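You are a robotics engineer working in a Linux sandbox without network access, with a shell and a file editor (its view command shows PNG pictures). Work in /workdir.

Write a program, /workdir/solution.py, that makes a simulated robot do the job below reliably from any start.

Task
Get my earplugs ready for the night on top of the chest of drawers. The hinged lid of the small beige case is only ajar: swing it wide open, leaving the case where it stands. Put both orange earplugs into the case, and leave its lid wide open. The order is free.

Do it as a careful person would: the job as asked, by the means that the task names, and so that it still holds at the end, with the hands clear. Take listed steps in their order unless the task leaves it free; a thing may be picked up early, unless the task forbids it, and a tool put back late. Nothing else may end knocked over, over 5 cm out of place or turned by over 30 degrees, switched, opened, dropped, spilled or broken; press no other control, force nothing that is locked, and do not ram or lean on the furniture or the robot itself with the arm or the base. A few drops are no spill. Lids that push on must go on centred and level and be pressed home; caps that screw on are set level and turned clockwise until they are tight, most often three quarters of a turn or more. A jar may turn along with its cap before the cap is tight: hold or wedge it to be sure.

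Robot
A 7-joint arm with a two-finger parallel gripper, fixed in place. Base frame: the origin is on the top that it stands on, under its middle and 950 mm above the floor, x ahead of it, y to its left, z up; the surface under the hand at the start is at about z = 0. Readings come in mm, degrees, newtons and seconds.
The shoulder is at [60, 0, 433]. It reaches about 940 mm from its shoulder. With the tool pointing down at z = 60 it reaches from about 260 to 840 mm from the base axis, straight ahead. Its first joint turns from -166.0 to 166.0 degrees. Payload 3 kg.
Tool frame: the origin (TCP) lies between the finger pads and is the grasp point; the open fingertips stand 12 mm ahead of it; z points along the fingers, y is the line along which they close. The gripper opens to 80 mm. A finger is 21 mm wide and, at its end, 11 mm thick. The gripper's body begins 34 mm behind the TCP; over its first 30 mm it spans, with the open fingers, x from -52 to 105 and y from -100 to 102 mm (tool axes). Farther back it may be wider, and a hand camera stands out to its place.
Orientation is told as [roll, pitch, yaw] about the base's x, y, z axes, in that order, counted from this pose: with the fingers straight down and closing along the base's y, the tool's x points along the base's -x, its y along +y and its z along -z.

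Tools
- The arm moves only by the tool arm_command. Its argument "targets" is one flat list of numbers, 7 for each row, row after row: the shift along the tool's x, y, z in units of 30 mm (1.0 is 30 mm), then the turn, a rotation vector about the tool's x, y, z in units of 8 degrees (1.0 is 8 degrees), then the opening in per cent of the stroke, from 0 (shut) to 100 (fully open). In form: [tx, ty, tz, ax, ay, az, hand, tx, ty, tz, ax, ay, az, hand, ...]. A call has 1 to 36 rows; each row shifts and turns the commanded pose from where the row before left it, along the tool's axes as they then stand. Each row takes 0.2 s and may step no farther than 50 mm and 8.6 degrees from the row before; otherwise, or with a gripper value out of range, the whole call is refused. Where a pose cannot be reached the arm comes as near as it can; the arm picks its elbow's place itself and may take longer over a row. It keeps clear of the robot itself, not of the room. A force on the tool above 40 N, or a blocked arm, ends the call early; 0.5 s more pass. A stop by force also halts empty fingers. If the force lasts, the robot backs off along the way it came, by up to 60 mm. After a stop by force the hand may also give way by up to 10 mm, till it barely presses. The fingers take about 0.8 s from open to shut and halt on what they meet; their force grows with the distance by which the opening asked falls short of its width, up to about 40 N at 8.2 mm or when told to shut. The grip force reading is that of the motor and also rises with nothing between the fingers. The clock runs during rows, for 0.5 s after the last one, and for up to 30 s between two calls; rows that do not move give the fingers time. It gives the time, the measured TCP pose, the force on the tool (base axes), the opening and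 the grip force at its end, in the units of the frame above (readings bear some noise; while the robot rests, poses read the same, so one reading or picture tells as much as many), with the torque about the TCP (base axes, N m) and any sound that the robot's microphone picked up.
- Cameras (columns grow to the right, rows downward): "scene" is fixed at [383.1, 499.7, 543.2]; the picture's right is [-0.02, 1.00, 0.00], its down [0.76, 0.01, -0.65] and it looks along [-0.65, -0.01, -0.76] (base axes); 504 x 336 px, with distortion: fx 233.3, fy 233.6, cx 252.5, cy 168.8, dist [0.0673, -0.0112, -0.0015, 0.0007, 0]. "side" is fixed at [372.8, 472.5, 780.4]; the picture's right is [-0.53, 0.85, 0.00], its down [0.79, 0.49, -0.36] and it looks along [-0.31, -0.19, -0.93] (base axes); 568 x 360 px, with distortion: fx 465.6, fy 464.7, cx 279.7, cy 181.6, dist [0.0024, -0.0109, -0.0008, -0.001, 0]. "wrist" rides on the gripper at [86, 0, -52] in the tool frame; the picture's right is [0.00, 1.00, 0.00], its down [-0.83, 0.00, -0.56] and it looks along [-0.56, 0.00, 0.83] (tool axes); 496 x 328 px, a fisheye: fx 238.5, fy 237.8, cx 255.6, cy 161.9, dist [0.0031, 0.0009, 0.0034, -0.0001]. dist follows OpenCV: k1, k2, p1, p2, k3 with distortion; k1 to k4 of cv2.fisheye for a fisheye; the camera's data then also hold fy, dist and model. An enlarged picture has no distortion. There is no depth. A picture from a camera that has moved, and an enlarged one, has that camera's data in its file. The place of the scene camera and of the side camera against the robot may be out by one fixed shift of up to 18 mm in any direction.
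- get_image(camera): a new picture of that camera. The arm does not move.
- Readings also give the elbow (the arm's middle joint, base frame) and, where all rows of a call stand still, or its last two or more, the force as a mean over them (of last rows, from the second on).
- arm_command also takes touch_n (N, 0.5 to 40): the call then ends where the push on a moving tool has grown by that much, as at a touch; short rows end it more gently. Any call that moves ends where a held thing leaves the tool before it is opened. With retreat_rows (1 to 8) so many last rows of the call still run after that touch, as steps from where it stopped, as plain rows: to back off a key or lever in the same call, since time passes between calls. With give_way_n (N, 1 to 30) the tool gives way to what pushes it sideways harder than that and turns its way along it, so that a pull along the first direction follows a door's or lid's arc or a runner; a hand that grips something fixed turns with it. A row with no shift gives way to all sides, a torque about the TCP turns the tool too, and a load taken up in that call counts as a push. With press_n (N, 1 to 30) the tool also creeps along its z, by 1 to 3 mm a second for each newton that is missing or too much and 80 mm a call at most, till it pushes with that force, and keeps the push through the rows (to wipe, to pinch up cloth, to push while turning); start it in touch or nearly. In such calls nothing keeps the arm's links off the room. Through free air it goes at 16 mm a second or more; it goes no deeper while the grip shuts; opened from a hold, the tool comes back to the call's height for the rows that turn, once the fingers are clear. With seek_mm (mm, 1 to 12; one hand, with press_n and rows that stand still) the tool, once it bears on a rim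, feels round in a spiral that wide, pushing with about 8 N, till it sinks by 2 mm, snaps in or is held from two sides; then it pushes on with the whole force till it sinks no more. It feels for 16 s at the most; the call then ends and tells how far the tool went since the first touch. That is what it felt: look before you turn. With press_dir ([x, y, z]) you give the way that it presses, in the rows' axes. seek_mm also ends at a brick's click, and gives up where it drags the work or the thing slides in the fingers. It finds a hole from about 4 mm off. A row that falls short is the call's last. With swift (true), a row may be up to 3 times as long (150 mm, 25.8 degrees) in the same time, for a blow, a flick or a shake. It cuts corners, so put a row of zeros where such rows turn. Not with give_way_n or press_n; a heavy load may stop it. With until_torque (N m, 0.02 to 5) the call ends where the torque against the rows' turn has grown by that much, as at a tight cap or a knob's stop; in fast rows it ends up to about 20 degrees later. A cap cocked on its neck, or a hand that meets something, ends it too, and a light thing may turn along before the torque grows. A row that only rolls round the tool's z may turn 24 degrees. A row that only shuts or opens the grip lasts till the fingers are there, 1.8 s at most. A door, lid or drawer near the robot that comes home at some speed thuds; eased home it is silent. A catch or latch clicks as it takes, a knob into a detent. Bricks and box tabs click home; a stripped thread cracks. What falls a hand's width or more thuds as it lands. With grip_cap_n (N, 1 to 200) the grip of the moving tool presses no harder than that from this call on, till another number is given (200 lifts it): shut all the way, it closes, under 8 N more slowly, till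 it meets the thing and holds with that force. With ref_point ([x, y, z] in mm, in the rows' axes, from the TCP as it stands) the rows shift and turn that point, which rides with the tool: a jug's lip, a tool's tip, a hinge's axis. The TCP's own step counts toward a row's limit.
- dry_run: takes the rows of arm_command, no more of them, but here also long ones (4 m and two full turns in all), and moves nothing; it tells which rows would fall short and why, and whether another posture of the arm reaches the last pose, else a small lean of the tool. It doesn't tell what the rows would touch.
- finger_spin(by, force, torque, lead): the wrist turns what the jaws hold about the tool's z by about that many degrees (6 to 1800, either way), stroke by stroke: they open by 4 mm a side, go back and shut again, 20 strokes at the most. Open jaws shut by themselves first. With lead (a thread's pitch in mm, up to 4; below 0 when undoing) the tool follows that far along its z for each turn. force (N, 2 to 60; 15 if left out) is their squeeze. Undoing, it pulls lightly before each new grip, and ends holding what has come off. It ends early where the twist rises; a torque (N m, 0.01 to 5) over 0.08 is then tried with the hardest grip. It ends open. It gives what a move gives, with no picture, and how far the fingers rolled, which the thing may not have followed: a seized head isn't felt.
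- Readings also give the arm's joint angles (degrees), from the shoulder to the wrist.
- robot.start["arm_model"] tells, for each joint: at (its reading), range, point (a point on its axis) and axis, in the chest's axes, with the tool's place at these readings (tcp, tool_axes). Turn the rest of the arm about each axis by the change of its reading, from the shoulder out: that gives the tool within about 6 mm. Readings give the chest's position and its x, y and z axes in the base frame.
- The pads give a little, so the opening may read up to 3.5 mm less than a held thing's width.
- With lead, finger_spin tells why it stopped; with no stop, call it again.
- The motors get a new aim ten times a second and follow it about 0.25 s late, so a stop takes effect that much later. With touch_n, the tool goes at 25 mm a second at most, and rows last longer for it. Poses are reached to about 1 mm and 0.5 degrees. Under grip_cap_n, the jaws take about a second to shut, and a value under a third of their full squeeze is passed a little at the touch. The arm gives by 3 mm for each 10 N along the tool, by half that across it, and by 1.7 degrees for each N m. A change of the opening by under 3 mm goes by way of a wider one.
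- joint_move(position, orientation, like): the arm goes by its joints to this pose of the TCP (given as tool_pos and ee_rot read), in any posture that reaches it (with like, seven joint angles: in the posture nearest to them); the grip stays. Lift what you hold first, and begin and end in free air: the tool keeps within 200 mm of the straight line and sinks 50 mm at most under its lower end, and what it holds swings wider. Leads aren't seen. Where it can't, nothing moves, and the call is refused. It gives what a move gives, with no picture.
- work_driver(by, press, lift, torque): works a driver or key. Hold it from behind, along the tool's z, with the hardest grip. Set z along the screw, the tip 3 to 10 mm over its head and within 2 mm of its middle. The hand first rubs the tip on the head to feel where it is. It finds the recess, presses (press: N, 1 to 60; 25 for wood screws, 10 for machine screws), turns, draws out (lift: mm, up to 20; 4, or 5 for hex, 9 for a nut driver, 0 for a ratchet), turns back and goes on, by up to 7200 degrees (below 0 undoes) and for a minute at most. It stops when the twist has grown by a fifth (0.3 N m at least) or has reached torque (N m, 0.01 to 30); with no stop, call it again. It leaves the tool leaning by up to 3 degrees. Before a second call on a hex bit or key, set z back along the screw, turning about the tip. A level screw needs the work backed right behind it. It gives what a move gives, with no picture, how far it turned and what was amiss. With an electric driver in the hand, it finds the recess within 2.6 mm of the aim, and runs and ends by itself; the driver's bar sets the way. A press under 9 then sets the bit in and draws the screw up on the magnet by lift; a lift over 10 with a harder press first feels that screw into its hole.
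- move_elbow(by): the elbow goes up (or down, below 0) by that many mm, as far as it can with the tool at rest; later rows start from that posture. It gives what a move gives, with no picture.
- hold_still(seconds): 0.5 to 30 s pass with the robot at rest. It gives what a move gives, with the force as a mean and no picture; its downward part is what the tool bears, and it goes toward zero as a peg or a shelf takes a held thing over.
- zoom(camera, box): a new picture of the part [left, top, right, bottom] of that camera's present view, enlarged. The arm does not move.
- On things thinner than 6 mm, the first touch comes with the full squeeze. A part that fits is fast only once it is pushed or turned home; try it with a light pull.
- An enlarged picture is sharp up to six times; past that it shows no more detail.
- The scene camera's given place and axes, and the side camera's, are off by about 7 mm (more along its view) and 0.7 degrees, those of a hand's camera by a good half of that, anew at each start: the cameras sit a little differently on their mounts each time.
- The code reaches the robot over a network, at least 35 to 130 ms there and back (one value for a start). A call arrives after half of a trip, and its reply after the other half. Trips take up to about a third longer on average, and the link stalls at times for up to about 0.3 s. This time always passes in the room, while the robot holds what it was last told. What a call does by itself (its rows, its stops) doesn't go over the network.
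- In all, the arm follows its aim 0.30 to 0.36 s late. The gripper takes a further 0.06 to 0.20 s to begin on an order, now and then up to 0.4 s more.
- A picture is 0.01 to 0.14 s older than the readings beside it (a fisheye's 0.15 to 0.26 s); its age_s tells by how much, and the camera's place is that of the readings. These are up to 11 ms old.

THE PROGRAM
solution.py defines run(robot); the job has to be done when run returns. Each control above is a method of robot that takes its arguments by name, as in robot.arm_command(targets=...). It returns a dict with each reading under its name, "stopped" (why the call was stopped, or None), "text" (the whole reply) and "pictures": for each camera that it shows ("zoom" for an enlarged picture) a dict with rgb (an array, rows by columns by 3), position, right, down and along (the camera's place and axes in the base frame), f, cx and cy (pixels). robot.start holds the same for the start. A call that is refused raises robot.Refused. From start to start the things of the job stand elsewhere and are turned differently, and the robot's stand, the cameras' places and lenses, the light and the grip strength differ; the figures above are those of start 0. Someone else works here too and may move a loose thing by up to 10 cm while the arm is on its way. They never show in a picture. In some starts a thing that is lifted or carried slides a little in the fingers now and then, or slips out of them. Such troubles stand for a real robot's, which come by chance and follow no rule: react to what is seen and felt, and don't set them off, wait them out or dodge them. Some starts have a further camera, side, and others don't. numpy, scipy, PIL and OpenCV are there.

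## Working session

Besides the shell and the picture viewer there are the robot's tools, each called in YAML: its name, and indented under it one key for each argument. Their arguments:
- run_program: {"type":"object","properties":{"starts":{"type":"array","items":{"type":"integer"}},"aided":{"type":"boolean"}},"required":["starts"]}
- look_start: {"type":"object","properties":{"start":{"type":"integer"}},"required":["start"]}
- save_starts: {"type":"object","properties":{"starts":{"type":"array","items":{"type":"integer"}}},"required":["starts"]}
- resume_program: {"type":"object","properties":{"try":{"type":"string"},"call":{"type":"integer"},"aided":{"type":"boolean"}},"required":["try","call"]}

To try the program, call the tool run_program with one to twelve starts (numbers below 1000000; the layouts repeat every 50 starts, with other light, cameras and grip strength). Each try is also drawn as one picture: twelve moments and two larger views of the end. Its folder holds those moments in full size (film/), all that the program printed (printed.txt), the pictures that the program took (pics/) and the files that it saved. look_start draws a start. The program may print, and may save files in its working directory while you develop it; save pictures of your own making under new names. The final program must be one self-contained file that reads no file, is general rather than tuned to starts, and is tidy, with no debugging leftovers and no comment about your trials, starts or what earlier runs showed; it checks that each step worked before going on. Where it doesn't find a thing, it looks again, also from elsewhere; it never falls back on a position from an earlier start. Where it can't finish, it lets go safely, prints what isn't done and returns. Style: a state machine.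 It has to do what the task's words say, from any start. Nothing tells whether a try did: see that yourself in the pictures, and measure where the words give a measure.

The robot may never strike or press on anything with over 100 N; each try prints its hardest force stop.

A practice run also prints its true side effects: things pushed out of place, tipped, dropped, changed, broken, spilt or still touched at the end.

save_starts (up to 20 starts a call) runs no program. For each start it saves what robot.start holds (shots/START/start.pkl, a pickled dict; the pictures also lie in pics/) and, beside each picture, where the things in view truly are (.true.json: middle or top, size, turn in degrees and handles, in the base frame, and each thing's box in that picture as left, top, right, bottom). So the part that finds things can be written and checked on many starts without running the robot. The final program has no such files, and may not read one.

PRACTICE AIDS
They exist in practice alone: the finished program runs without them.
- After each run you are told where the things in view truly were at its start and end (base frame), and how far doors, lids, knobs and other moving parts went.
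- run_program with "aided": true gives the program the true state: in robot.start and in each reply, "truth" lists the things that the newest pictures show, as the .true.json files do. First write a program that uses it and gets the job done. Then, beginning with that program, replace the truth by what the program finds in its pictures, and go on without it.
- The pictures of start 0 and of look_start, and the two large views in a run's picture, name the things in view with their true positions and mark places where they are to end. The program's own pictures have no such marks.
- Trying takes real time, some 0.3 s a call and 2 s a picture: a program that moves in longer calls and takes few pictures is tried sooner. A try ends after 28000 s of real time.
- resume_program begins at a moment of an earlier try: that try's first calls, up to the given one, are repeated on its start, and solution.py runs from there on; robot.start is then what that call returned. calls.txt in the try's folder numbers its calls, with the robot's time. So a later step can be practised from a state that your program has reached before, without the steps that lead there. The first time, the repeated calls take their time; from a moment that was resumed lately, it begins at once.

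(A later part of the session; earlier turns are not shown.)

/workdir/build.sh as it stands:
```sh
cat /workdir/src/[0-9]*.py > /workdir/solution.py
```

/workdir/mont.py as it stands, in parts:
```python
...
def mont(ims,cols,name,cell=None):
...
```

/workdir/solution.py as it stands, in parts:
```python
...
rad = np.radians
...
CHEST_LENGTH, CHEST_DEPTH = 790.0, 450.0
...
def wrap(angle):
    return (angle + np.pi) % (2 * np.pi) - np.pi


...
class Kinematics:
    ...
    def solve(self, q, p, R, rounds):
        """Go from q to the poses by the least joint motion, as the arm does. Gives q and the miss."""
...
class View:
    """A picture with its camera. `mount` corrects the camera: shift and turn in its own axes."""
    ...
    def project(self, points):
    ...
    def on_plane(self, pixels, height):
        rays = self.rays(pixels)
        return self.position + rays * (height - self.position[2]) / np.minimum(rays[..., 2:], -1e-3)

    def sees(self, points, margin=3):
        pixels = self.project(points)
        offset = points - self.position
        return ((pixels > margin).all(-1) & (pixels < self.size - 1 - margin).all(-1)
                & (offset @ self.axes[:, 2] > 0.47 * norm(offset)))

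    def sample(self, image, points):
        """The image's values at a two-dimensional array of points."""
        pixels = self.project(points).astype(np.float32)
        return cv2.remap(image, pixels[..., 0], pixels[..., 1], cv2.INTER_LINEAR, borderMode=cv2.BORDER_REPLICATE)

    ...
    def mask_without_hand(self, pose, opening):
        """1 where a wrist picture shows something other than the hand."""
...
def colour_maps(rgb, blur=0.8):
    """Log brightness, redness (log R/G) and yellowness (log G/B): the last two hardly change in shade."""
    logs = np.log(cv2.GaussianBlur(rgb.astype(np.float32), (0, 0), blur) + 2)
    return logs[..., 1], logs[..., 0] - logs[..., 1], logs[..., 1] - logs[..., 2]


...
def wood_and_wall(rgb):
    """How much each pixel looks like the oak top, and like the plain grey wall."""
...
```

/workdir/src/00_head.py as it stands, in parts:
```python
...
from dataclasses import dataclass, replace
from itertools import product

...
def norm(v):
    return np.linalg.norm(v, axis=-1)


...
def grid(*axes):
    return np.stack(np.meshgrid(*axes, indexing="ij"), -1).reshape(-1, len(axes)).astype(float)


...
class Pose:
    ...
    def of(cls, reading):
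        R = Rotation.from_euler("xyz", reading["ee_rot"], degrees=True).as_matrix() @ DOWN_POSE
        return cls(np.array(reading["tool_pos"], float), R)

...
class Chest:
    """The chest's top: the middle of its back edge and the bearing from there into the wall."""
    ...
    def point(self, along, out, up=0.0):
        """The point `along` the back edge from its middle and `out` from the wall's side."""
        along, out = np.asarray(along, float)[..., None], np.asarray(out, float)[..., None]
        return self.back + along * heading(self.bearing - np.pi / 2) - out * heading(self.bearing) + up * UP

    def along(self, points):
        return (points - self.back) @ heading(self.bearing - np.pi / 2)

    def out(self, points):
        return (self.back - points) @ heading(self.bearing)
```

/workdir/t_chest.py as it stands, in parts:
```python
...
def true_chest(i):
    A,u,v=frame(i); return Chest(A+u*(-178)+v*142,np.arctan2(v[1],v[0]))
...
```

```bash
cd /workdir; cat src/40_plan.py src/50_arm.py body.py; cat mont.py tab.py ortho.py t_chest.py
```

```text
# ---------------------------------------------------------------- planning

HAND_DOTS = np.vstack([corners_of(HAND_BOXES[:6]), grid([-22, 22], np.arange(-75, 76, 25), [-34, -110]),
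                       grid([0], [-50, 0, 50], [TIP])])


def stack(poses):
    return np.array([pose.p for pose in poses]), np.array([pose.R for pose in poses])


class Planner:
    """Judges poses, paths and postures by their room: the mm left to the nearest obstacle."""

    def __init__(self, kinematics):
        self.kin = kinematics
        self.chest = None
        self.doubt = 0.0      # how far off the wall and the top may be

    def stand_room(self, points):
        room = box_distance(points, *STAND)
        for x, y, radius, top in POSTS:
            room = np.minimum(room, np.maximum(norm(points[..., :2] - [x, y]) - radius, points[..., 2] - top))
        return room

    def hand_room(self, p, R, opening):
        """Room between the hand and the wall, the top (the fingers may touch it) and the robot's stand."""
        def extent(direction, boxes, rounding):
            local = direction @ R
            return (local @ boxes[:, 0].T + np.abs(local) @ (boxes[:, 1] - rounding[:, None]).T + rounding).max(-1)

        fingers, inward = finger_boxes(opening), heading(self.chest.bearing)
        to_wall = np.maximum(extent(inward, HAND_BOXES, HAND_ROUNDING), extent(inward, fingers, np.zeros(len(fingers))))
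        wall = self.chest.out(p) + WALL_GAP - to_wall
        top = p[..., 2] - self.chest.height - extent(-UP, HAND_BOXES, HAND_ROUNDING) - 2 * PLUG_RADIUS
        stand = self.stand_room(p[..., None, :] + HAND_DOTS @ np.swapaxes(R, -1, -2)).min(-1) - 12
        return np.minimum(np.minimum(wall, top) - self.doubt, stand)

    def link_room(self, q):
        balls, radii = self.kin.link_balls(q)
        room = np.minimum(self.chest.out(balls) + WALL_GAP, balls[..., 2] - self.chest.height - 30) - self.doubt
        room[:, 6:] = np.minimum(room[:, 6:], self.stand_room(balls[:, 6:]))
        return (room - radii).min(1) - 8

    def postures(self, p, R, now):
        """Several postures for each pose, with the elbow swung by different amounts: (poses, kinds, 7)."""
        swings = rad([-75, -45, -20, 0, 20, 45, 75])
        seeds = np.tile(rad([0, 20, 0, 125, 0, 40, 0]), (len(p), len(swings) + 1, 1))
        shoulder = self.kin.points[0]
        seeds[:, 1:, 0] = np.arctan2(p[:, 1] - shoulder[1], p[:, 0] - shoulder[0])[:, None] + swings
        seeds[:, 1:, 2] = -swings
        seeds[:, 0] = now
        q, p, R = seeds.reshape(-1, 7), np.repeat(p, len(swings) + 1, 0), np.repeat(R, len(swings) + 1, 0)
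        middle = (self.kin.low[6] + self.kin.high[6]) / 2
        for rounds in (6, 14):
            local = np.einsum("nij,ni->nj", self.kin.forward(q)[1], R[:, :, 0])
            q[:, 6] = middle + wrap(q[:, 6] + np.arctan2(local[:, 1], local[:, 0]) - middle)
            q, _ = self.kin.solve(q, p, R, rounds)
        return q.reshape(seeds.shape)

    def follow(self, q, p, R):
        """Run postures (n, 7) along paths (n, steps). Gives the last postures, the room, and the strain."""
        room, strain = np.full(len(q), np.inf), np.zeros(len(q))
        for k in range(p.shape[1]):
            after, miss = self.kin.solve(q, p[:, k], R[:, k], 3)
            room = np.minimum(room, np.where(miss < 1.5, self.link_room(after), -np.inf))
            swing = np.abs(after - q).max(1)
            strain = np.maximum(strain, 12 * ramp(self.kin.joint_room(after), rad(15), 0) ** 2 + 20 * ramp(swing, 0.3, 0.7))
            room[self.kin.joint_room(after) < rad(2)] = -np.inf
            q = after
        return q, room, strain

    def choose(self, paths, costs, now, opening, need, most=60):
        """The best of these equally long paths, as (index, posture to begin it in), or None."""
        if not len(paths):
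            return None
        p, R = (np.array(part) for part in zip(*map(stack, paths)))
        hand = self.hand_room(p, R, opening).min(1)
        costs = np.asarray(costs) + 25 * ramp(hand, need + 25, need) ** 2
        order = [k for k in np.argsort(costs) if hand[k] >= need]
        for first in range(0, len(order), most):
            picks = np.array(order[first:first + most])
            q = self.postures(p[picks, 0], R[picks, 0], now)
            picks, q = np.repeat(picks, q.shape[1]), q.reshape(-1, 7)
            _, room, strain = self.follow(q, p[picks], R[picks])
            total = (costs[picks] + strain + 25 * ramp(room, need + 50, need) ** 2
                     + 3 * np.abs(q[:, 2]) + 1.5 * np.abs(q[:, 4]) + 1.5 * norm(q - now))
            total[room < need] = np.inf
            if np.isfinite(total.min()):
                return picks[total.argmin()], q[total.argmin()]
        return None

    def swing_room(self, a, b, opening, case):
        """Room along straight moves of the joints from postures a to postures b, on the way only."""
        a, b = np.broadcast_arrays(np.atleast_2d(a), np.atleast_2d(b))
        share = np.linspace(0, 1, 17)
        q = (a[:, None] + (b - a)[:, None] * share[:, None]).reshape(-1, 7)
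        p, R, _, _ = self.kin.forward(q)
        dots = p[:, None] + HAND_DOTS @ R.transpose(0, 2, 1)
        above = dots[..., 2] - self.chest.height - self.doubt
        if case is not None:
            above = np.minimum(above, np.maximum(above - 35, norm(dots[..., :2] - case.place[:2]) - 40))
        room = np.min([self.hand_room(p, R, opening), self.link_room(q), above.min(1) - 25], 0).reshape(len(a), -1)
        # The ends are given; between them ask for more room the farther the path has come from both.
        ends = room[:, :1] * (1 - share) + room[:, -1:] * share
        return (room - np.minimum(ends - 4, 20))[:, 1:-1].min(1)

    def route(self, now, goal, opening, case):
        """Postures that lead to the goal by straight moves of the joints, or None."""
        if self.swing_room(now, goal, opening, case)[0] >= 0:
            return [goal]
        tcp = self.kin.forward(np.array([now, goal]))[0]
        spots = [self.chest.point(along, out, up) for along, out, up
                 in product(self.chest.along(tcp), (180, 260, 340), (170 + self.doubt, 280 + self.doubt))]
        p, R = stack([Pose(spot, tool_axes(yaw)) for spot in spots for yaw in rad(np.arange(0, 360, 45))])
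        vias = self.postures(p, R, (now + goal) / 2).reshape(-1, 7)
        p, R, _, _ = self.kin.forward(vias)
        vias = vias[(self.link_room(vias) > 20) & (self.hand_room(p, R, opening) > 20) & (self.kin.joint_room(vias) > 0.1)]
        leave, arrive = self.swing_room(now, vias, opening, case) >= 0, self.swing_room(vias, goal, opening, case) >= 0
        if (leave & arrive).any():
            both = vias[leave & arrive]
            return [both[(norm(both - now) + norm(both - goal)).argmin()], goal]
        for first in sorted(vias[leave], key=lambda q: norm(q - now))[:20]:
            seconds = vias[arrive][self.swing_room(first, vias[arrive], opening, case) >= 0] if arrive.any() else []
            if len(seconds):
                return [first, seconds[(norm(seconds - first) + norm(seconds - goal)).argmin()], goal]
        return None


CAMERA_PLACE = np.array([86.0, 0.0, -52.0])
CAMERA_TILT = rad(34)


def viewing_pose(target, distance, bearing, slant):
    """The pose whose camera looks at the target along this bearing, `slant` away from straight down."""
    R = tool_axes(bearing, CAMERA_TILT - slant, bearing)
    sight = np.sin(slant) * heading(bearing) - np.cos(slant) * UP
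    return Pose(target - distance * sight - R @ CAMERA_PLACE, R)


# ---------------------------------------------------------------- driving the arm

class Arm:
    """Sends poses to the robot and keeps track of the commanded pose."""

    def __init__(self, robot):
        self.robot = robot
        self.reading = robot.start
        self.aim = Pose.of(robot.start)
        self.opening = STROKE

    @property
    def pose(self):
        return Pose.of(self.reading)

    @property
    def joints(self):
        return rad(self.reading["joint angles"])

    def note(self, reading, aim):
        """Keep the reading. True if the arm got to its aim."""
        self.reading = reading
        shift, angle = aim.gap_to(self.pose)
        arrived = not reading["stopped"] and shift < 5 and angle < rad(3)
        self.aim = aim if arrived else self.pose
        return arrived

    def go(self, way, step=25.0, angle=rad(6), settle=2, **options):
        """Go along straight lines through the poses. True if the last one was reached."""
        poses = subdivide(self.aim, way, step, angle)
        poses += [poses[-1]] * settle
        while poses:
            chunk, poses = poses[:36], poses[36:]
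            targets = []
            for a, b in zip([self.aim] + chunk, chunk):
                targets += [*((b.p - a.p) @ a.R / 30), *(Rotation.from_matrix(a.R.T @ b.R).as_rotvec() / rad(8)),
                            100 * self.opening / STROKE]
            reading = self.robot.arm_command(targets=[float(v) for v in targets], **options)
            if poses and not reading["stopped"]:
                self.reading, self.aim = reading, chunk[-1]
            elif not self.note(reading, chunk[-1]):
                return False
        return True

    def grip(self, opening, wait=2, **options):
        """Set the fingers. Gives the opening that they reach."""
        self.opening = opening
        self.go([self.aim], settle=wait, **options)
        return self.reading["opening"]

    def swing(self, pose, posture):
        """Move by the joints to this pose, in this posture. True if it was reached."""
        angles = Rotation.from_matrix(pose.R @ DOWN_POSE).as_euler("xyz", degrees=True)
        try:
            reading = self.robot.joint_move(position=pose.p.tolist(), orientation=angles.tolist(),
                                            like=np.degrees(posture).tolist())
        except self.robot.Refused:
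            return False
        return self.note(reading, pose)

    def rest(self, seconds=0.5):
        self.reading = self.robot.hold_still(seconds=seconds)


import pickle
def run(robot):
    kin=Kinematics(robot.start); pl=Planner(kin); arm=Arm(robot); s=robot.start
    out={'start':s,'survey':[],'case':[],'plug':[]}
    vs=[View(p) for p in s['pictures'].values()]
    ms=[v.mask_without_hand(arm.pose,80) if c=='wrist' else v.mask_without(*kin.outline_balls(arm.joints)) for c,v in zip(s['pictures'],vs)]
    hz=s['tool_pos'][2]
    ch,sc=fit_chest(vs,ms,np.arange(max(-30,hz-400),hz-120,25),np.vstack([corners_of(STAND[None]),s['tool_pos'],s['pictures']['scene']['position']]))
    out['rough']=ch
    pl.chest=ch; pl.doubt=60
    def travel(q):
        way=pl.route(arm.joints,q,80,None)
        if way is None: print('no route'); return False
        for w in way:
            n=int(np.ceil(np.abs(w-arm.joints).max()/rad(70))); a=arm.joints
            for k in range(1,n+1):
                x=a+(w-a)*k/n; p,R,_,_=kin.forward(x[None])
                ok=arm.swing(Pose(p[0],R[0]),x)
                print(len(way),n,ok,np.degrees(x).round(),np.degrees(arm.joints-x).round(),arm.reading['stopped'],arm.reading['time_s'])
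                if not ok: return False
        return True
    def look(T,dist,bearing,slant):
        c=[(b,sl,d) for b in rad(np.arange(-180,180,15)) for sl in rad([5,20,34,45]) for d in (1,1.2)]
        r=pl.choose([[viewing_pose(T,dist*d,bearing+b,sl)] for b,sl,d in c],[30*abs(b)+40*abs(sl-slant)+30*(d-1) for b,sl,d in c],arm.joints,80,15)
        if r is None: print('no view'); return False
        print('view',np.degrees(c[r[0]][:2]).round(),c[r[0]][2])
        if not travel(r[1]): return False
        arm.rest(); return True
    sh=kin.points[0]; a0=ch.along(sh); sg=np.sign(-a0)
    T=ch.point(a0+sg*440,235); outw=ch.bearing-sg*np.pi/2
    for d,b,sl in ((400,0,10),(360,-50,20),(330,60,34),(330,130,15)):
        if look(T,d,outw+sg*rad(b),rad(sl)):
            r=robot.get_image(camera='wrist'); out['survey'].append((r['pictures']['wrist'],arm.reading))
    tr=robot.get_image(camera='scene')['truth']+r['truth']+s['truth']
    c=[t for t in tr if t['name']=='beige earplug case'][0]; C=np.array(c['centre'])+[0,0,12]
    P=[t for t in tr if t['name']=='orange earplug'][0]
    def zoom(X,half):
        pic=s['pictures']['wrist']; ps=arm.pose
        ax=ps.R@np.array([[0,1,0],[-np.cos(CAMERA_TILT),0,-np.sin(CAMERA_TILT)],[-np.sin(CAMERA_TILT),0,np.cos(CAMERA_TILT)]]).T
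        v=View({**pic,'position':ps.p+ps.R@CAMERA_PLACE,'right':ax[:,0],'down':ax[:,1],'along':ax[:,2]})
        u,w=v.project(X); r=robot.zoom(camera='wrist',box=[int(u-half),int(w-half),int(u+half),int(w+half)])
        return r['pictures']['zoom'],arm.reading,r['truth']
    pl.doubt=30
    for b in (0,90):
        if look(C,190,outw+sg*rad(b),rad(30)): out['case'].append(zoom(C,90))
    if look(np.array(P['centre']),170,outw,rad(34)): out['plug'].append(zoom(np.array(P['centre']),70))
    for k in('survey','case','plug'):
        for x in out[k]: x[1].pop('pictures',None)
    out['rough']=(ch.back,ch.bearing)
    pickle.dump(out,open('out.pkl','wb'))
import pickle,sys,numpy as np,cv2
def mont(ims,cols,name,cell=None):
    h=max(i.shape[0] for i in ims); w=max(i.shape[1] for i in ims)
    if cell: w,h=cell
    rows=(len(ims)+cols-1)//cols
    M=np.zeros((rows*h,cols*w,3),np.uint8)
    for k,i in enumerate(ims):
        if cell:
            s=min(w/i.shape[1],h/i.shape[0]); i=cv2.resize(i,(int(i.shape[1]*s),int(i.shape[0]*s)),interpolation=cv2.INTER_AREA if s<1 else cv2.INTER_CUBIC)
        M[k//cols*h:k//cols*h+i.shape[0],k%cols*w:k%cols*w+i.shape[1]]=i
    cv2.imwrite(name,M[...,::-1])
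if __name__=='__main__':
    ims=[]
    for i in sys.argv[2:]:
        s=pickle.load(open(f'shots/{i}/start.pkl','rb'))
        for c in('scene','side','wrist'):
            im=s['pictures'][c]['rgb'].copy() if c in s['pictures'] else np.zeros((100,100,3),np.uint8)
            cv2.putText(im,f'{i} {c}',(5,15),0,.5,(255,255,0),1)
            ims.append(im)
    mont(ims,3,sys.argv[1])
import pickle,json,glob,numpy as np,sys
def truth(i):
    T={}
    for f in sorted(glob.glob(f'shots/{i}/pics/*.true.json')):
        for x in json.load(open(f))['things']:
            T[(x['name'],tuple(x['centre']))]=x
    return list(T.values())
if __name__=='__main__':
  names=set()
  for i in range(50):
    s=pickle.load(open(f'shots/{i}/start.pkl','rb'))
    t=truth(i)
    names|={x['name'] for x in t}
    c=[x for x in t if x['name']=='beige earplug case'][0]
    l=[x for x in t if x['name']=='earplug case lid'][0]
    p=[(x['centre'][:2],x['yaw']) for x in t if x['name']=='orange earplug']
    cl=[x['centre'][:2] for x in t if x['name']=='face cloth']
    print(i,[int(v) for v in s['tool_pos']],len(s['pictures']),'case',[int(v) for v in c['centre']],c['yaw'],c['size']==[52,40,15],l['now'],[([int(v) for v in a],int(b)) for a,b in p],cl)
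  print(names)
import pickle,sys,numpy as np,cv2
from lib0 import *
from tab import truth
from mont import mont
def frame(i):
    t=truth(i)
    p=[x for x in t if x['name']=='orange earplug']
    z=p[0]['foot_top_z'][0]
    a=np.radians(p[0]['yaw']); v=np.array([np.cos(a),np.sin(a),0]); u=np.array([v[1],-v[0],0])
    A=max((np.array(x['centre']) for x in p),key=lambda c:c@v); A[2]=z
    return A,u,v
if __name__=='__main__':
    ims=[]
    for i in sys.argv[1:]:
        s=pickle.load(open(f'shots/{i}/start.pkl','rb'))
        A,u,v=frame(i)
        U,V=np.meshgrid(np.arange(-700,400,2.),np.arange(300,-450,-2.))
        P=A+U[...,None]*u+V[...,None]*v
        for c in('scene','side','wrist'):
            pic=s['pictures'][c]; uv=project(pic,P).astype(np.float32)
            im=cv2.remap(pic['rgb'],uv[...,0],uv[...,1],cv2.INTER_LINEAR)
            for k in range(0,550,50): im[:,k]=im[:,k]//2+[60,60,0]
            for k in range(0,375,50): im[k]=im[k]//2+[60,60,0]
            cv2.putText(im,f'{i} {c}',(5,15),0,.5,(255,255,0),1)
            ims.append(im)
    mont(ims,3,'v/a.png')
import pickle,sys,time
from solution import *
from ortho import frame
def true_chest(i):
    A,u,v=frame(i); return Chest(A+u*(-178)+v*142,np.arctan2(v[1],v[0]))
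if __name__=='__main__':
  S=[];cams=sys.argv[1].split(',')
  for i in range(50):
    s=pickle.load(open(f'shots/{i}/start.pkl','rb')); K=Kinematics(s); q=rad(s['joint angles'])
    vs=[View(s['pictures'][c]) for c in cams]
    ms=[v.mask_without_hand(Pose.of(s),80) if c=='wrist' else v.mask_without(*K.outline_balls(q)) for c,v in zip(cams,vs)]
    t=time.time(); ch,sc=fit_chest(vs,ms,np.arange(max(-30,s['tool_pos'][2]-400),s['tool_pos'][2]-120,25),np.vstack([corners_of(STAND[None]),s['tool_pos'],s['pictures']['scene']['position']])); T=true_chest(i)
    e=(T.along(ch.back),T.out(ch.back),ch.height-T.height,np.degrees(wrap(ch.bearing-T.bearing)))
    bad=abs(e[1])>30 or abs(e[2])>35 or abs(e[3])>4 or abs(e[0])>400
    S.append(sc)
    if bad: print(i,np.round(e),round(sc,2),round(time.time()-t,1),'***' if abs(e[1])>50 or abs(e[2])>45 or abs(e[3])>7 else '')
  print(np.round(np.sort(S)[:8],2),time.time()-t)
```

```bash
cd /workdir; cat runs/010_start2/printed.txt | head -40; cat runs/010_start2/calls.txt | tail -5; python3 -c "
import pickle,numpy as np
from mont import mont
ims=[]
for d in ('010_start2','010_start3'):
    o=pickle.load(open(f'runs/{d}/out.pkl','rb'))
    for k in ('survey','case','plug'):
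        for x in o[k]: ims.append(x[0]['rgb'])
    print(d,[len(o[k]) for k in ('survey','case','plug')])
mont(ims,4,'v/a.png',cell=(496,400))
o=pickle.load(open(f'runs/010_start2/out.pkl','rb'))
for t in o['case'][0][2]: print(t)
print({k:v for k,v in o['survey'][0][0].items() if k!='rgb'})
print({k:v for k,v in o['case'][0][0].items() if k!='rgb'})
"
```

```text
view [0. 5.] 1
1 1 True [-50.   1.  -0. 107.  -2. 101.  -5.] [ 12.   0. -12.  -0.   0.   0.  -0.] None 10.2
view [ 0. 20.] 1
1 1 True [-51. -19.  -1. 136. -13.  71. -52.] [ 2.  0. -2. -0. -1.  0.  0.] None 13.4
view [ 0. 34.] 1
1 2 True [-44. -22.  -2. 143.  -7.  63.   7.] [-0.  0.  0. -0.  0.  0. -0.] None 16.8
1 2 True [-39. -25.  -0. 150.  -0.  55.  66.] [-0. -0.  0.  0.  0. -0. -0.] None 19.1
view [ 0. 20.] 1
1 1 True [-76. -18.  25. 141.  25.  50. 108.] [ 2.  0. -2. -0. -1.  0.  0.] None 22.2
view [ 0. 34.] 1
1 2 True [-65.  -2.  12. 133.  12.  45.  49.] [-5.  0.  5. -0.  0.  0.  0.] None 25.8
1 2 True [-56.  14.  -0. 125.  -0.  41. -11.] [-0.  0.  0. -0.  0.  0.  0.] None 28.0
view [ 0. 34.] 1
1 2 True [-55.  15.   0. 124.  -0.  41.  35.] [ 3.  0. -3.  0.  1. -0. -1.] None 31.2
1 2 True [-54.  16.   0. 122.  -0.  42.  81.] [ 3.  0. -3. -0.  1.  0. -1.] None 33.2
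view [-45.  34.] 1
1 1 True [-65.  -4.   0. 157.  -0.  27.  25.] [ 7. -0. -7. -0. -1.  0.  1.] None 36.7
21 34.3 s hold_still
22 34.3 s zoom
23 36.7 s joint_move
24 37.8 s hold_still
25 37.8 s zoom
010_start2 [4, 2, 1]
010_start3 [4, 0, 1]
{'name': 'earplug case lid', 'centre': [383.0, -473.0, 178.0], 'moves': 'turns', 'axis': [-0.96, -0.29, 0.0], 'pivot': [378.0, -457.0, 165.0], 'now': 29.6, 'shut_open': [0.0, 115.0]}
{'name': 'orange earplug', 'centre': [226.0, -368.0, 154.0], 'size': [8.0, 8.0, 24.0], 'yaw': -135.0, 'tilt': 90, 'foot_top_z': [150.0, 158.0]}
{'name': 'beige earplug case', 'centre': [384.0, -477.0, 158.0], 'size': [52.0, 40.0, 15.0], 'yaw': 17.0, 'tilt': 0, 'foot_top_z': [150.0, 165.0]}
{'name': 'orange earplug', 'centre': [255.0, -255.0, 154.0], 'size': [8.0, 8.0, 24.0], 'yaw': -135.0, 'tilt': 90, 'foot_top_z': [150.0, 158.0]}
{'name': 'face cloth', 'centre': [594.0, -564.0, 153.0], 'corners': [[816.0, -574.0, 153.0], [611.0, -351.0, 153.0], [383.0, -553.0, 153.0], [588.0, -775.0, 153.0]], 'top_z': 155.0}
{'name': 'top chest drawer', 'centre': [463.0, -386.0, 10.0], 'handles': [[725.0, -408.0, 31.0], [441.0, -124.0, 31.0]], 'moves': 'slides', 'axis': [0.71, 0.71, 0.0], 'now': 0.0, 'shut_open': [0.0, 343.0]}
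{'name': 'black usb charger', 'centre': [318.0, -92.0, 163.0], 'size': [26.0, 28.0, 52.0], 'yaw': -45.0, 'tilt': 90, 'foot_top_z': [150.0, 176.0]}
{'position': array([ 312.3, -319.5,  570.6]), 'right': array([ 0.7065,  0.7077, -0.0032]), 'down': array([ 0.7052, -0.7035,  0.0884]), 'along': array([ 0.0603, -0.0646, -0.9961]), 'f': 238.5, 'cx': 255.6, 'cy': 161.9, 'fy': 237.8, 'dist': array([ 0.0031,  0.0009,  0.0034, -0.0001]), 'model': 'fisheye', 'age_s': 0.225}
{'position': array([ 307.3, -401.9,  326.8]), 'right': array([0.707 , 0.7072, 0.002 ]), 'down': array([ 0.5844, -0.5858,  0.5614]), 'along': array([ 0.3982, -0.3958, -0.8275]), 'f': 592.1, 'cx': 249.6, 'cy': 250.6, 'age_s': 0.239}
```

View /workdir/v/a.png

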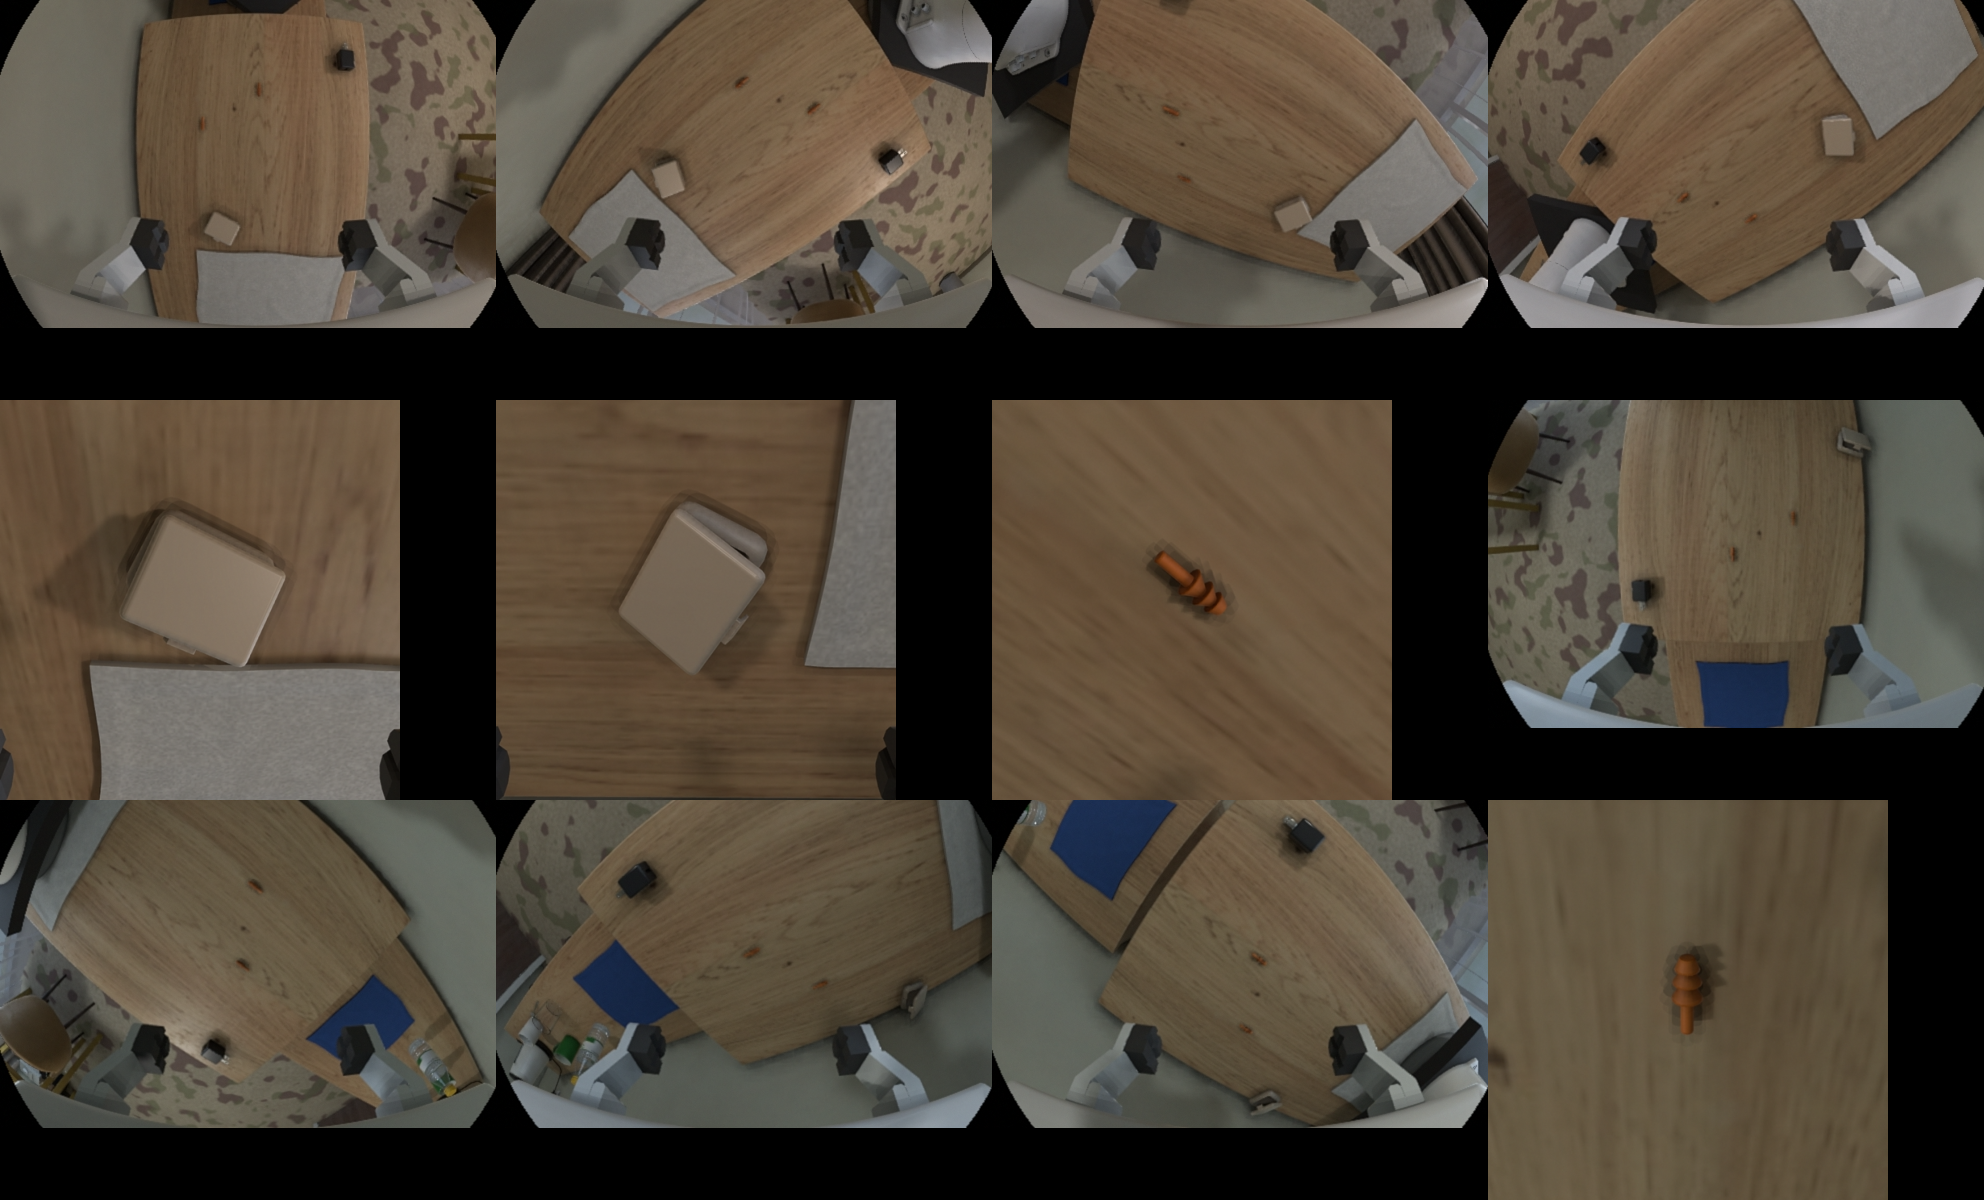

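```bash
cd /workdir; cat > src/22_calib.py <<'EOF'
def smooth(image, mask, sigma):
    """A blur that draws only on the pixels in the mask."""
    return cv2.GaussianBlur(image * mask, (0, 0), sigma) / (cv2.GaussianBlur(mask, (0, 0), sigma) + 1e-4)


def grain_map(view, mask, points):
    """The wood's grain as this view shows it at a grid of points, and where it is seen."""
    light, red, yellow = colour_maps(view.rgb, 0.5)
    seen = (view.sample(mask, points) * view.sees(points) > 0.99).astype(np.float32)
    wood = view.sample(wood_and_wall(view.rgb)[0], points) * seen
    flat = view.sample(light, points)
    wood = (cv2.erode(wood, np.ones((3, 3))) > 0.3).astype(np.float32)
    grain = smooth(flat, wood, 0.8) - smooth(flat, wood, 4)
    return np.clip(grain, -0.08, 0.08) * wood, wood


def match_grain(a, b, seen_a, seen_b, half, search):
    """Find patches of map a in map b. Gives their cells in both, and each match's sharpness (2 x 2)."""
    whole_a, whole_b = (cv2.blur(seen, (2 * half + 1,) * 2) > 0.85 for seen in (seen_a, seen_b))
    edge, matches = half + search, []
    for row, column in product(range(edge, a.shape[0] - edge, half), range(edge, a.shape[1] - edge, half)):
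        if not (whole_a[row, column] and whole_b[row, column]):
            continue
        fit = cv2.matchTemplate(b[row - edge:row + edge + 1, column - edge:column + edge + 1],
                                a[row - half:row + half + 1, column - half:column + half + 1], cv2.TM_CCOEFF_NORMED)
        r, c = np.unravel_index(fit.argmax(), fit.shape)
        if fit[r, c] < 0.55 or min(r, c) == 0 or max(r, c) == 2 * search:
            continue
        f = fit[r - 1:r + 2, c - 1:c + 2].astype(float)
        mixed = (f[0, 2] + f[2, 0] - f[0, 0] - f[2, 2]) / 4
        bend = np.array([[2 * f[1, 1] - f[0, 1] - f[2, 1], mixed], [mixed, 2 * f[1, 1] - f[1, 0] - f[1, 2]]])
        if np.linalg.eigvalsh(bend)[0] > 1e-3:
            shift = np.linalg.solve(bend, [(f[2, 1] - f[0, 1]) / 2, (f[1, 2] - f[1, 0]) / 2])
            matches.append(([row, column], np.array([row + r, column + c]) - search + np.clip(shift, -1, 1),
                            np.linalg.cholesky(bend / (1.1 - f[1, 1]))))
    return [np.array(part) for part in zip(*matches)]


def calibrate(pictures, masks, middle, mount):
    """Find the camera's mount and the top's height at which the pictures agree on the wood's grain.

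    `middle` is a point near the middle of what they show. Gives the mount, the height and how many patches agree.
    """
    guess, spread = np.array([*mount, middle[2]]), np.array([3, 3, 3, 0.007, 0.007, 0.007])
    for cell, half, search, tolerance in ((3.5, 16, 22, 8.0), (2.0, 16, 10, 2.0), (1.3, 16, 5, 0.6), (1.3, 16, 3, 0.4)):
        side = np.arange(-400, 400, cell)
        corner = np.array([*(middle[:2] + side[0]), guess[6]])
        points = (grid(side - side[0], side - side[0], [0]) + corner).reshape(len(side), len(side), 3)
        views = [View(picture, guess[:6]) for picture in pictures]
        maps = [grain_map(view, mask, points) for view, mask in zip(views, masks)]
        pairs = []
        for i, j in combinations(range(len(views)), 2):
            found = match_grain(maps[i][0], maps[j][0], maps[i][1], maps[j][1], half, search)
            if found:
                here, there = (corner + cell * np.pad(cells, ((0, 0), (0, 1))) for cells in found[:2])
                pairs.append((i, j, views[i].project(here), views[j].project(there), found[2]))
        if not pairs:
            return mount, middle[2], 0

        def gaps(x):
            cameras = [View(picture, x[:6]) for picture in pictures]
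            return np.vstack([np.einsum("ni,nij->nj", (cameras[i].on_plane(a, x[6]) - cameras[j].on_plane(b, x[6]))[:, :2], w)
                              for i, j, a, b, w in pairs])

        if cell > 3:
            heights = guess[6] + np.arange(-100, 101, 5)
            guess[6] = max(heights, key=lambda z: np.exp(-(norm(gaps([*guess[:6], z])) / tolerance) ** 2).sum())
        guess = least_squares(lambda x: np.append(gaps(x) / tolerance, 0.7 * x[:6] / spread), guess,
                              loss="cauchy", x_scale=[*spread, 3]).x
    return guess[:6], guess[6], int((norm(gaps(guess)) < tolerance).sum()), len(gaps(guess)), np.median(norm(gaps(guess)))


EOF
sed -i 's/from itertools import product/from itertools import combinations, product/' src/00_head.py
sh build.sh
cat > t_cal.py <<'EOF'
import pickle,sys,time,glob
from solution import *
from t_chest import true_chest
for d in sys.argv[1:]:
    o=pickle.load(open(f'{d}/out.pkl','rb')); i=int(d.split('start')[1].strip('/'))%50; T=true_chest(i)
    pics=[x[0] for x in o['survey']]; masks=[View(x[0]).mask_without_hand(Pose.of(x[1]),80) for x in o['survey']]
    ch=Chest(*o['rough']); sh=np.array([60,0,433.]); a0=ch.along(sh); mid=ch.point(a0-np.sign(a0)*440,235)
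    for dz in (0,-60,60):
        t=time.time(); m=mid.copy(); 
        if dz: m[2]=T.height+dz
        r=calibrate(pics,masks,m,np.zeros(6))
        print(i,round(m[2]-T.height),r[0][:3].round(2),np.degrees(r[0][3:]).round(2),round(r[1]-T.height,2),r[2:],round(time.time()-t,1))
EOF
python3 t_cal.py runs/010_start2 runs/010_start3
```

```text
2 23 [ 1.53  5.67 -2.36] [ 0.06 -0.01 -0.29] -0.37 (1767, 2134, np.float64(0.19372903438510186)) 5.6
2 -60 [ 1.53  5.67 -2.36] [ 0.06 -0.01 -0.29] -0.37 (1768, 2132, np.float64(0.19316398215979722)) 5.2
2 60 [ 1.53  5.66 -2.37] [ 0.06 -0.01 -0.29] -0.38 (1769, 2136, np.float64(0.19313796161837837)) 5.1
3 -5 [ 1.34  2.58 -1.07] [-0.05  0.08 -0.2 ] -0.16 (1574, 1807, np.float64(0.2098929645199998)) 4.7
3 -60 [ 1.33  2.58 -1.06] [-0.05  0.08 -0.2 ] -0.16 (1573, 1807, np.float64(0.21013278121289314)) 4.7
3 60 [ 1.33  2.58 -1.07] [-0.05  0.08 -0.2 ] -0.16 (1575, 1807, np.float64(0.21043838807748275)) 5.0
```

```bash
cd /workdir; python3 - <<'EOF'
import re
s=open('src/22_calib.py').read()
s=s.replace("return guess[:6], guess[6], int((norm(gaps(guess)) < tolerance).sum()), len(gaps(guess)), np.median(norm(gaps(guess)))","return guess[:6], guess[6], int((norm(gaps(guess)) < tolerance).sum())")
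s+='''def blend(views, masks, images, points):
    """What each view's image holds at a grid of points (views, rows, columns), and whether it sees them."""
    seen = np.array([(view.sample(mask, points) > 0.99) & view.sees(points) for view, mask in zip(views, masks)])
    return np.array([view.sample(image, points) for view, image in zip(views, images)]), seen


def refine_chest(views, masks, chest):
    """Fit the long edges of the top, whose height is known, to the pictures. Gives the chest and the edge's contrast."""
    woods = [wood_and_wall(view.rgb)[0] for view in views]
    along = np.arange(-330, 331, 6.0)
    for turns, span in ((np.arange(-14, 14.1, 1), 110), (np.arange(-1, 1.01, 0.125), 12)):
        fits, out = [], np.arange(-span - 4, span + 4.1, 1.0)
        for trial in (replace(chest, bearing=chest.bearing + angle) for angle in rad(turns)):
            steps = []
            for edge in (0, CHEST_DEPTH):
                wood, seen = blend(views, masks, woods, trial.point(along[None], edge + out[:, None]))
                steps.append(((wood[:, 8:] - wood[:, :-8]) * seen[:, 8:] * seen[:, :-8]).mean((0, 2)))
            score = np.convolve(steps[0] - 0.5 * cv2.erode(steps[1], np.ones(7)).ravel(), np.ones(7) / 7, "same")
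            fits.append((score.max(), replace(trial, back=trial.point(0, out[4 + score.argmax()]))))
        contrast, chest = max(fits, key=lambda fit: fit[0])
    return chest, contrast


'''
open('src/22_calib.py','w').write(s)
EOF
sh build.sh
cat > t_cal.py <<'EOF'
import pickle,sys,time,glob,os
from solution import *
from t_chest import true_chest
def load(d,fresh=False):
    o=pickle.load(open(f'{d}/out.pkl','rb')); i=int(d.split('start')[1].strip('/'))%50; T=true_chest(i)
    pics=[x[0] for x in o['survey']]; masks=[View(x[0]).mask_without_hand(Pose.of(x[1]),80) for x in o['survey']]
    ch=Chest(*o['rough']); sh=np.array([60,0,433.]); a0=ch.along(sh); mid=ch.point(a0-np.sign(a0)*440,235)
    if fresh or not os.path.exists(f'{d}/cal.pkl'):
        mount,z,n=calibrate(pics,masks,mid,np.zeros(6))
        views=[View(p,mount) for p in pics]
        t=time.time()
        c,con=refine_chest(views,masks,Chest(np.array([*ch.point(a0-np.sign(a0)*440,0)[:2],z]),ch.bearing))
        print(i,mount[:3].round(1),np.degrees(mount[3:]).round(2),'dz',round(z-T.height,2),n,'edge',round(T.out(c.back),1),round(np.degrees(wrap(c.bearing-T.bearing)),2),round(con,2),'along',round(T.along(c.back)),round(time.time()-t,1))
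        pickle.dump((mount,c.back,c.bearing),open(f'{d}/cal.pkl','wb'))
    mount,b,be=pickle.load(open(f'{d}/cal.pkl','rb'))
    return o,i,mount,Chest(b,be),[View(p,mount) for p in pics],masks
if __name__=='__main__':
    for d in sys.argv[1:]: load(d,True)
EOF
python3 t_cal.py runs/010_start2 runs/010_start3
```

```text
2 [ 1.5  5.7 -2.4] [ 0.06 -0.01 -0.29] dz -0.37 1767 edge 0.4 0.12 0.7 along 116 2.7
3 [ 1.3  2.6 -1.1] [-0.05  0.08 -0.2 ] dz -0.16 1574 edge 4.0 -0.13 0.5 along 248 2.9
```

```bash
cd /workdir; python3 - <<'EOF'
s=open('body.py').read()
s=s.replace("""    tr=robot.get_image(camera='scene')['truth']+r['truth']+s['truth']
""","""    pics=[x[0] for x in out['survey']]; masks=[View(x[0]).mask_without_hand(Pose.of(x[1]),80) for x in out['survey']]
    mount,z,n=calibrate(pics,masks,T,np.zeros(6))
    pl.chest,con=refine_chest([View(p,mount) for p in pics],masks,Chest(np.array([*ch.point(a0+sg*440,0)[:2],z]),ch.bearing))
    print(mount,z,n,con)
    tr=sum([x[1]['truth'] for x in out['survey'][::-1]],[])+s['truth']
""").replace("pl.doubt=30","pl.doubt=0")
open('body.py','w').write(s)
EOF
sh build.sh; cat body.py >> solution.py
```

```text
(no output)
```

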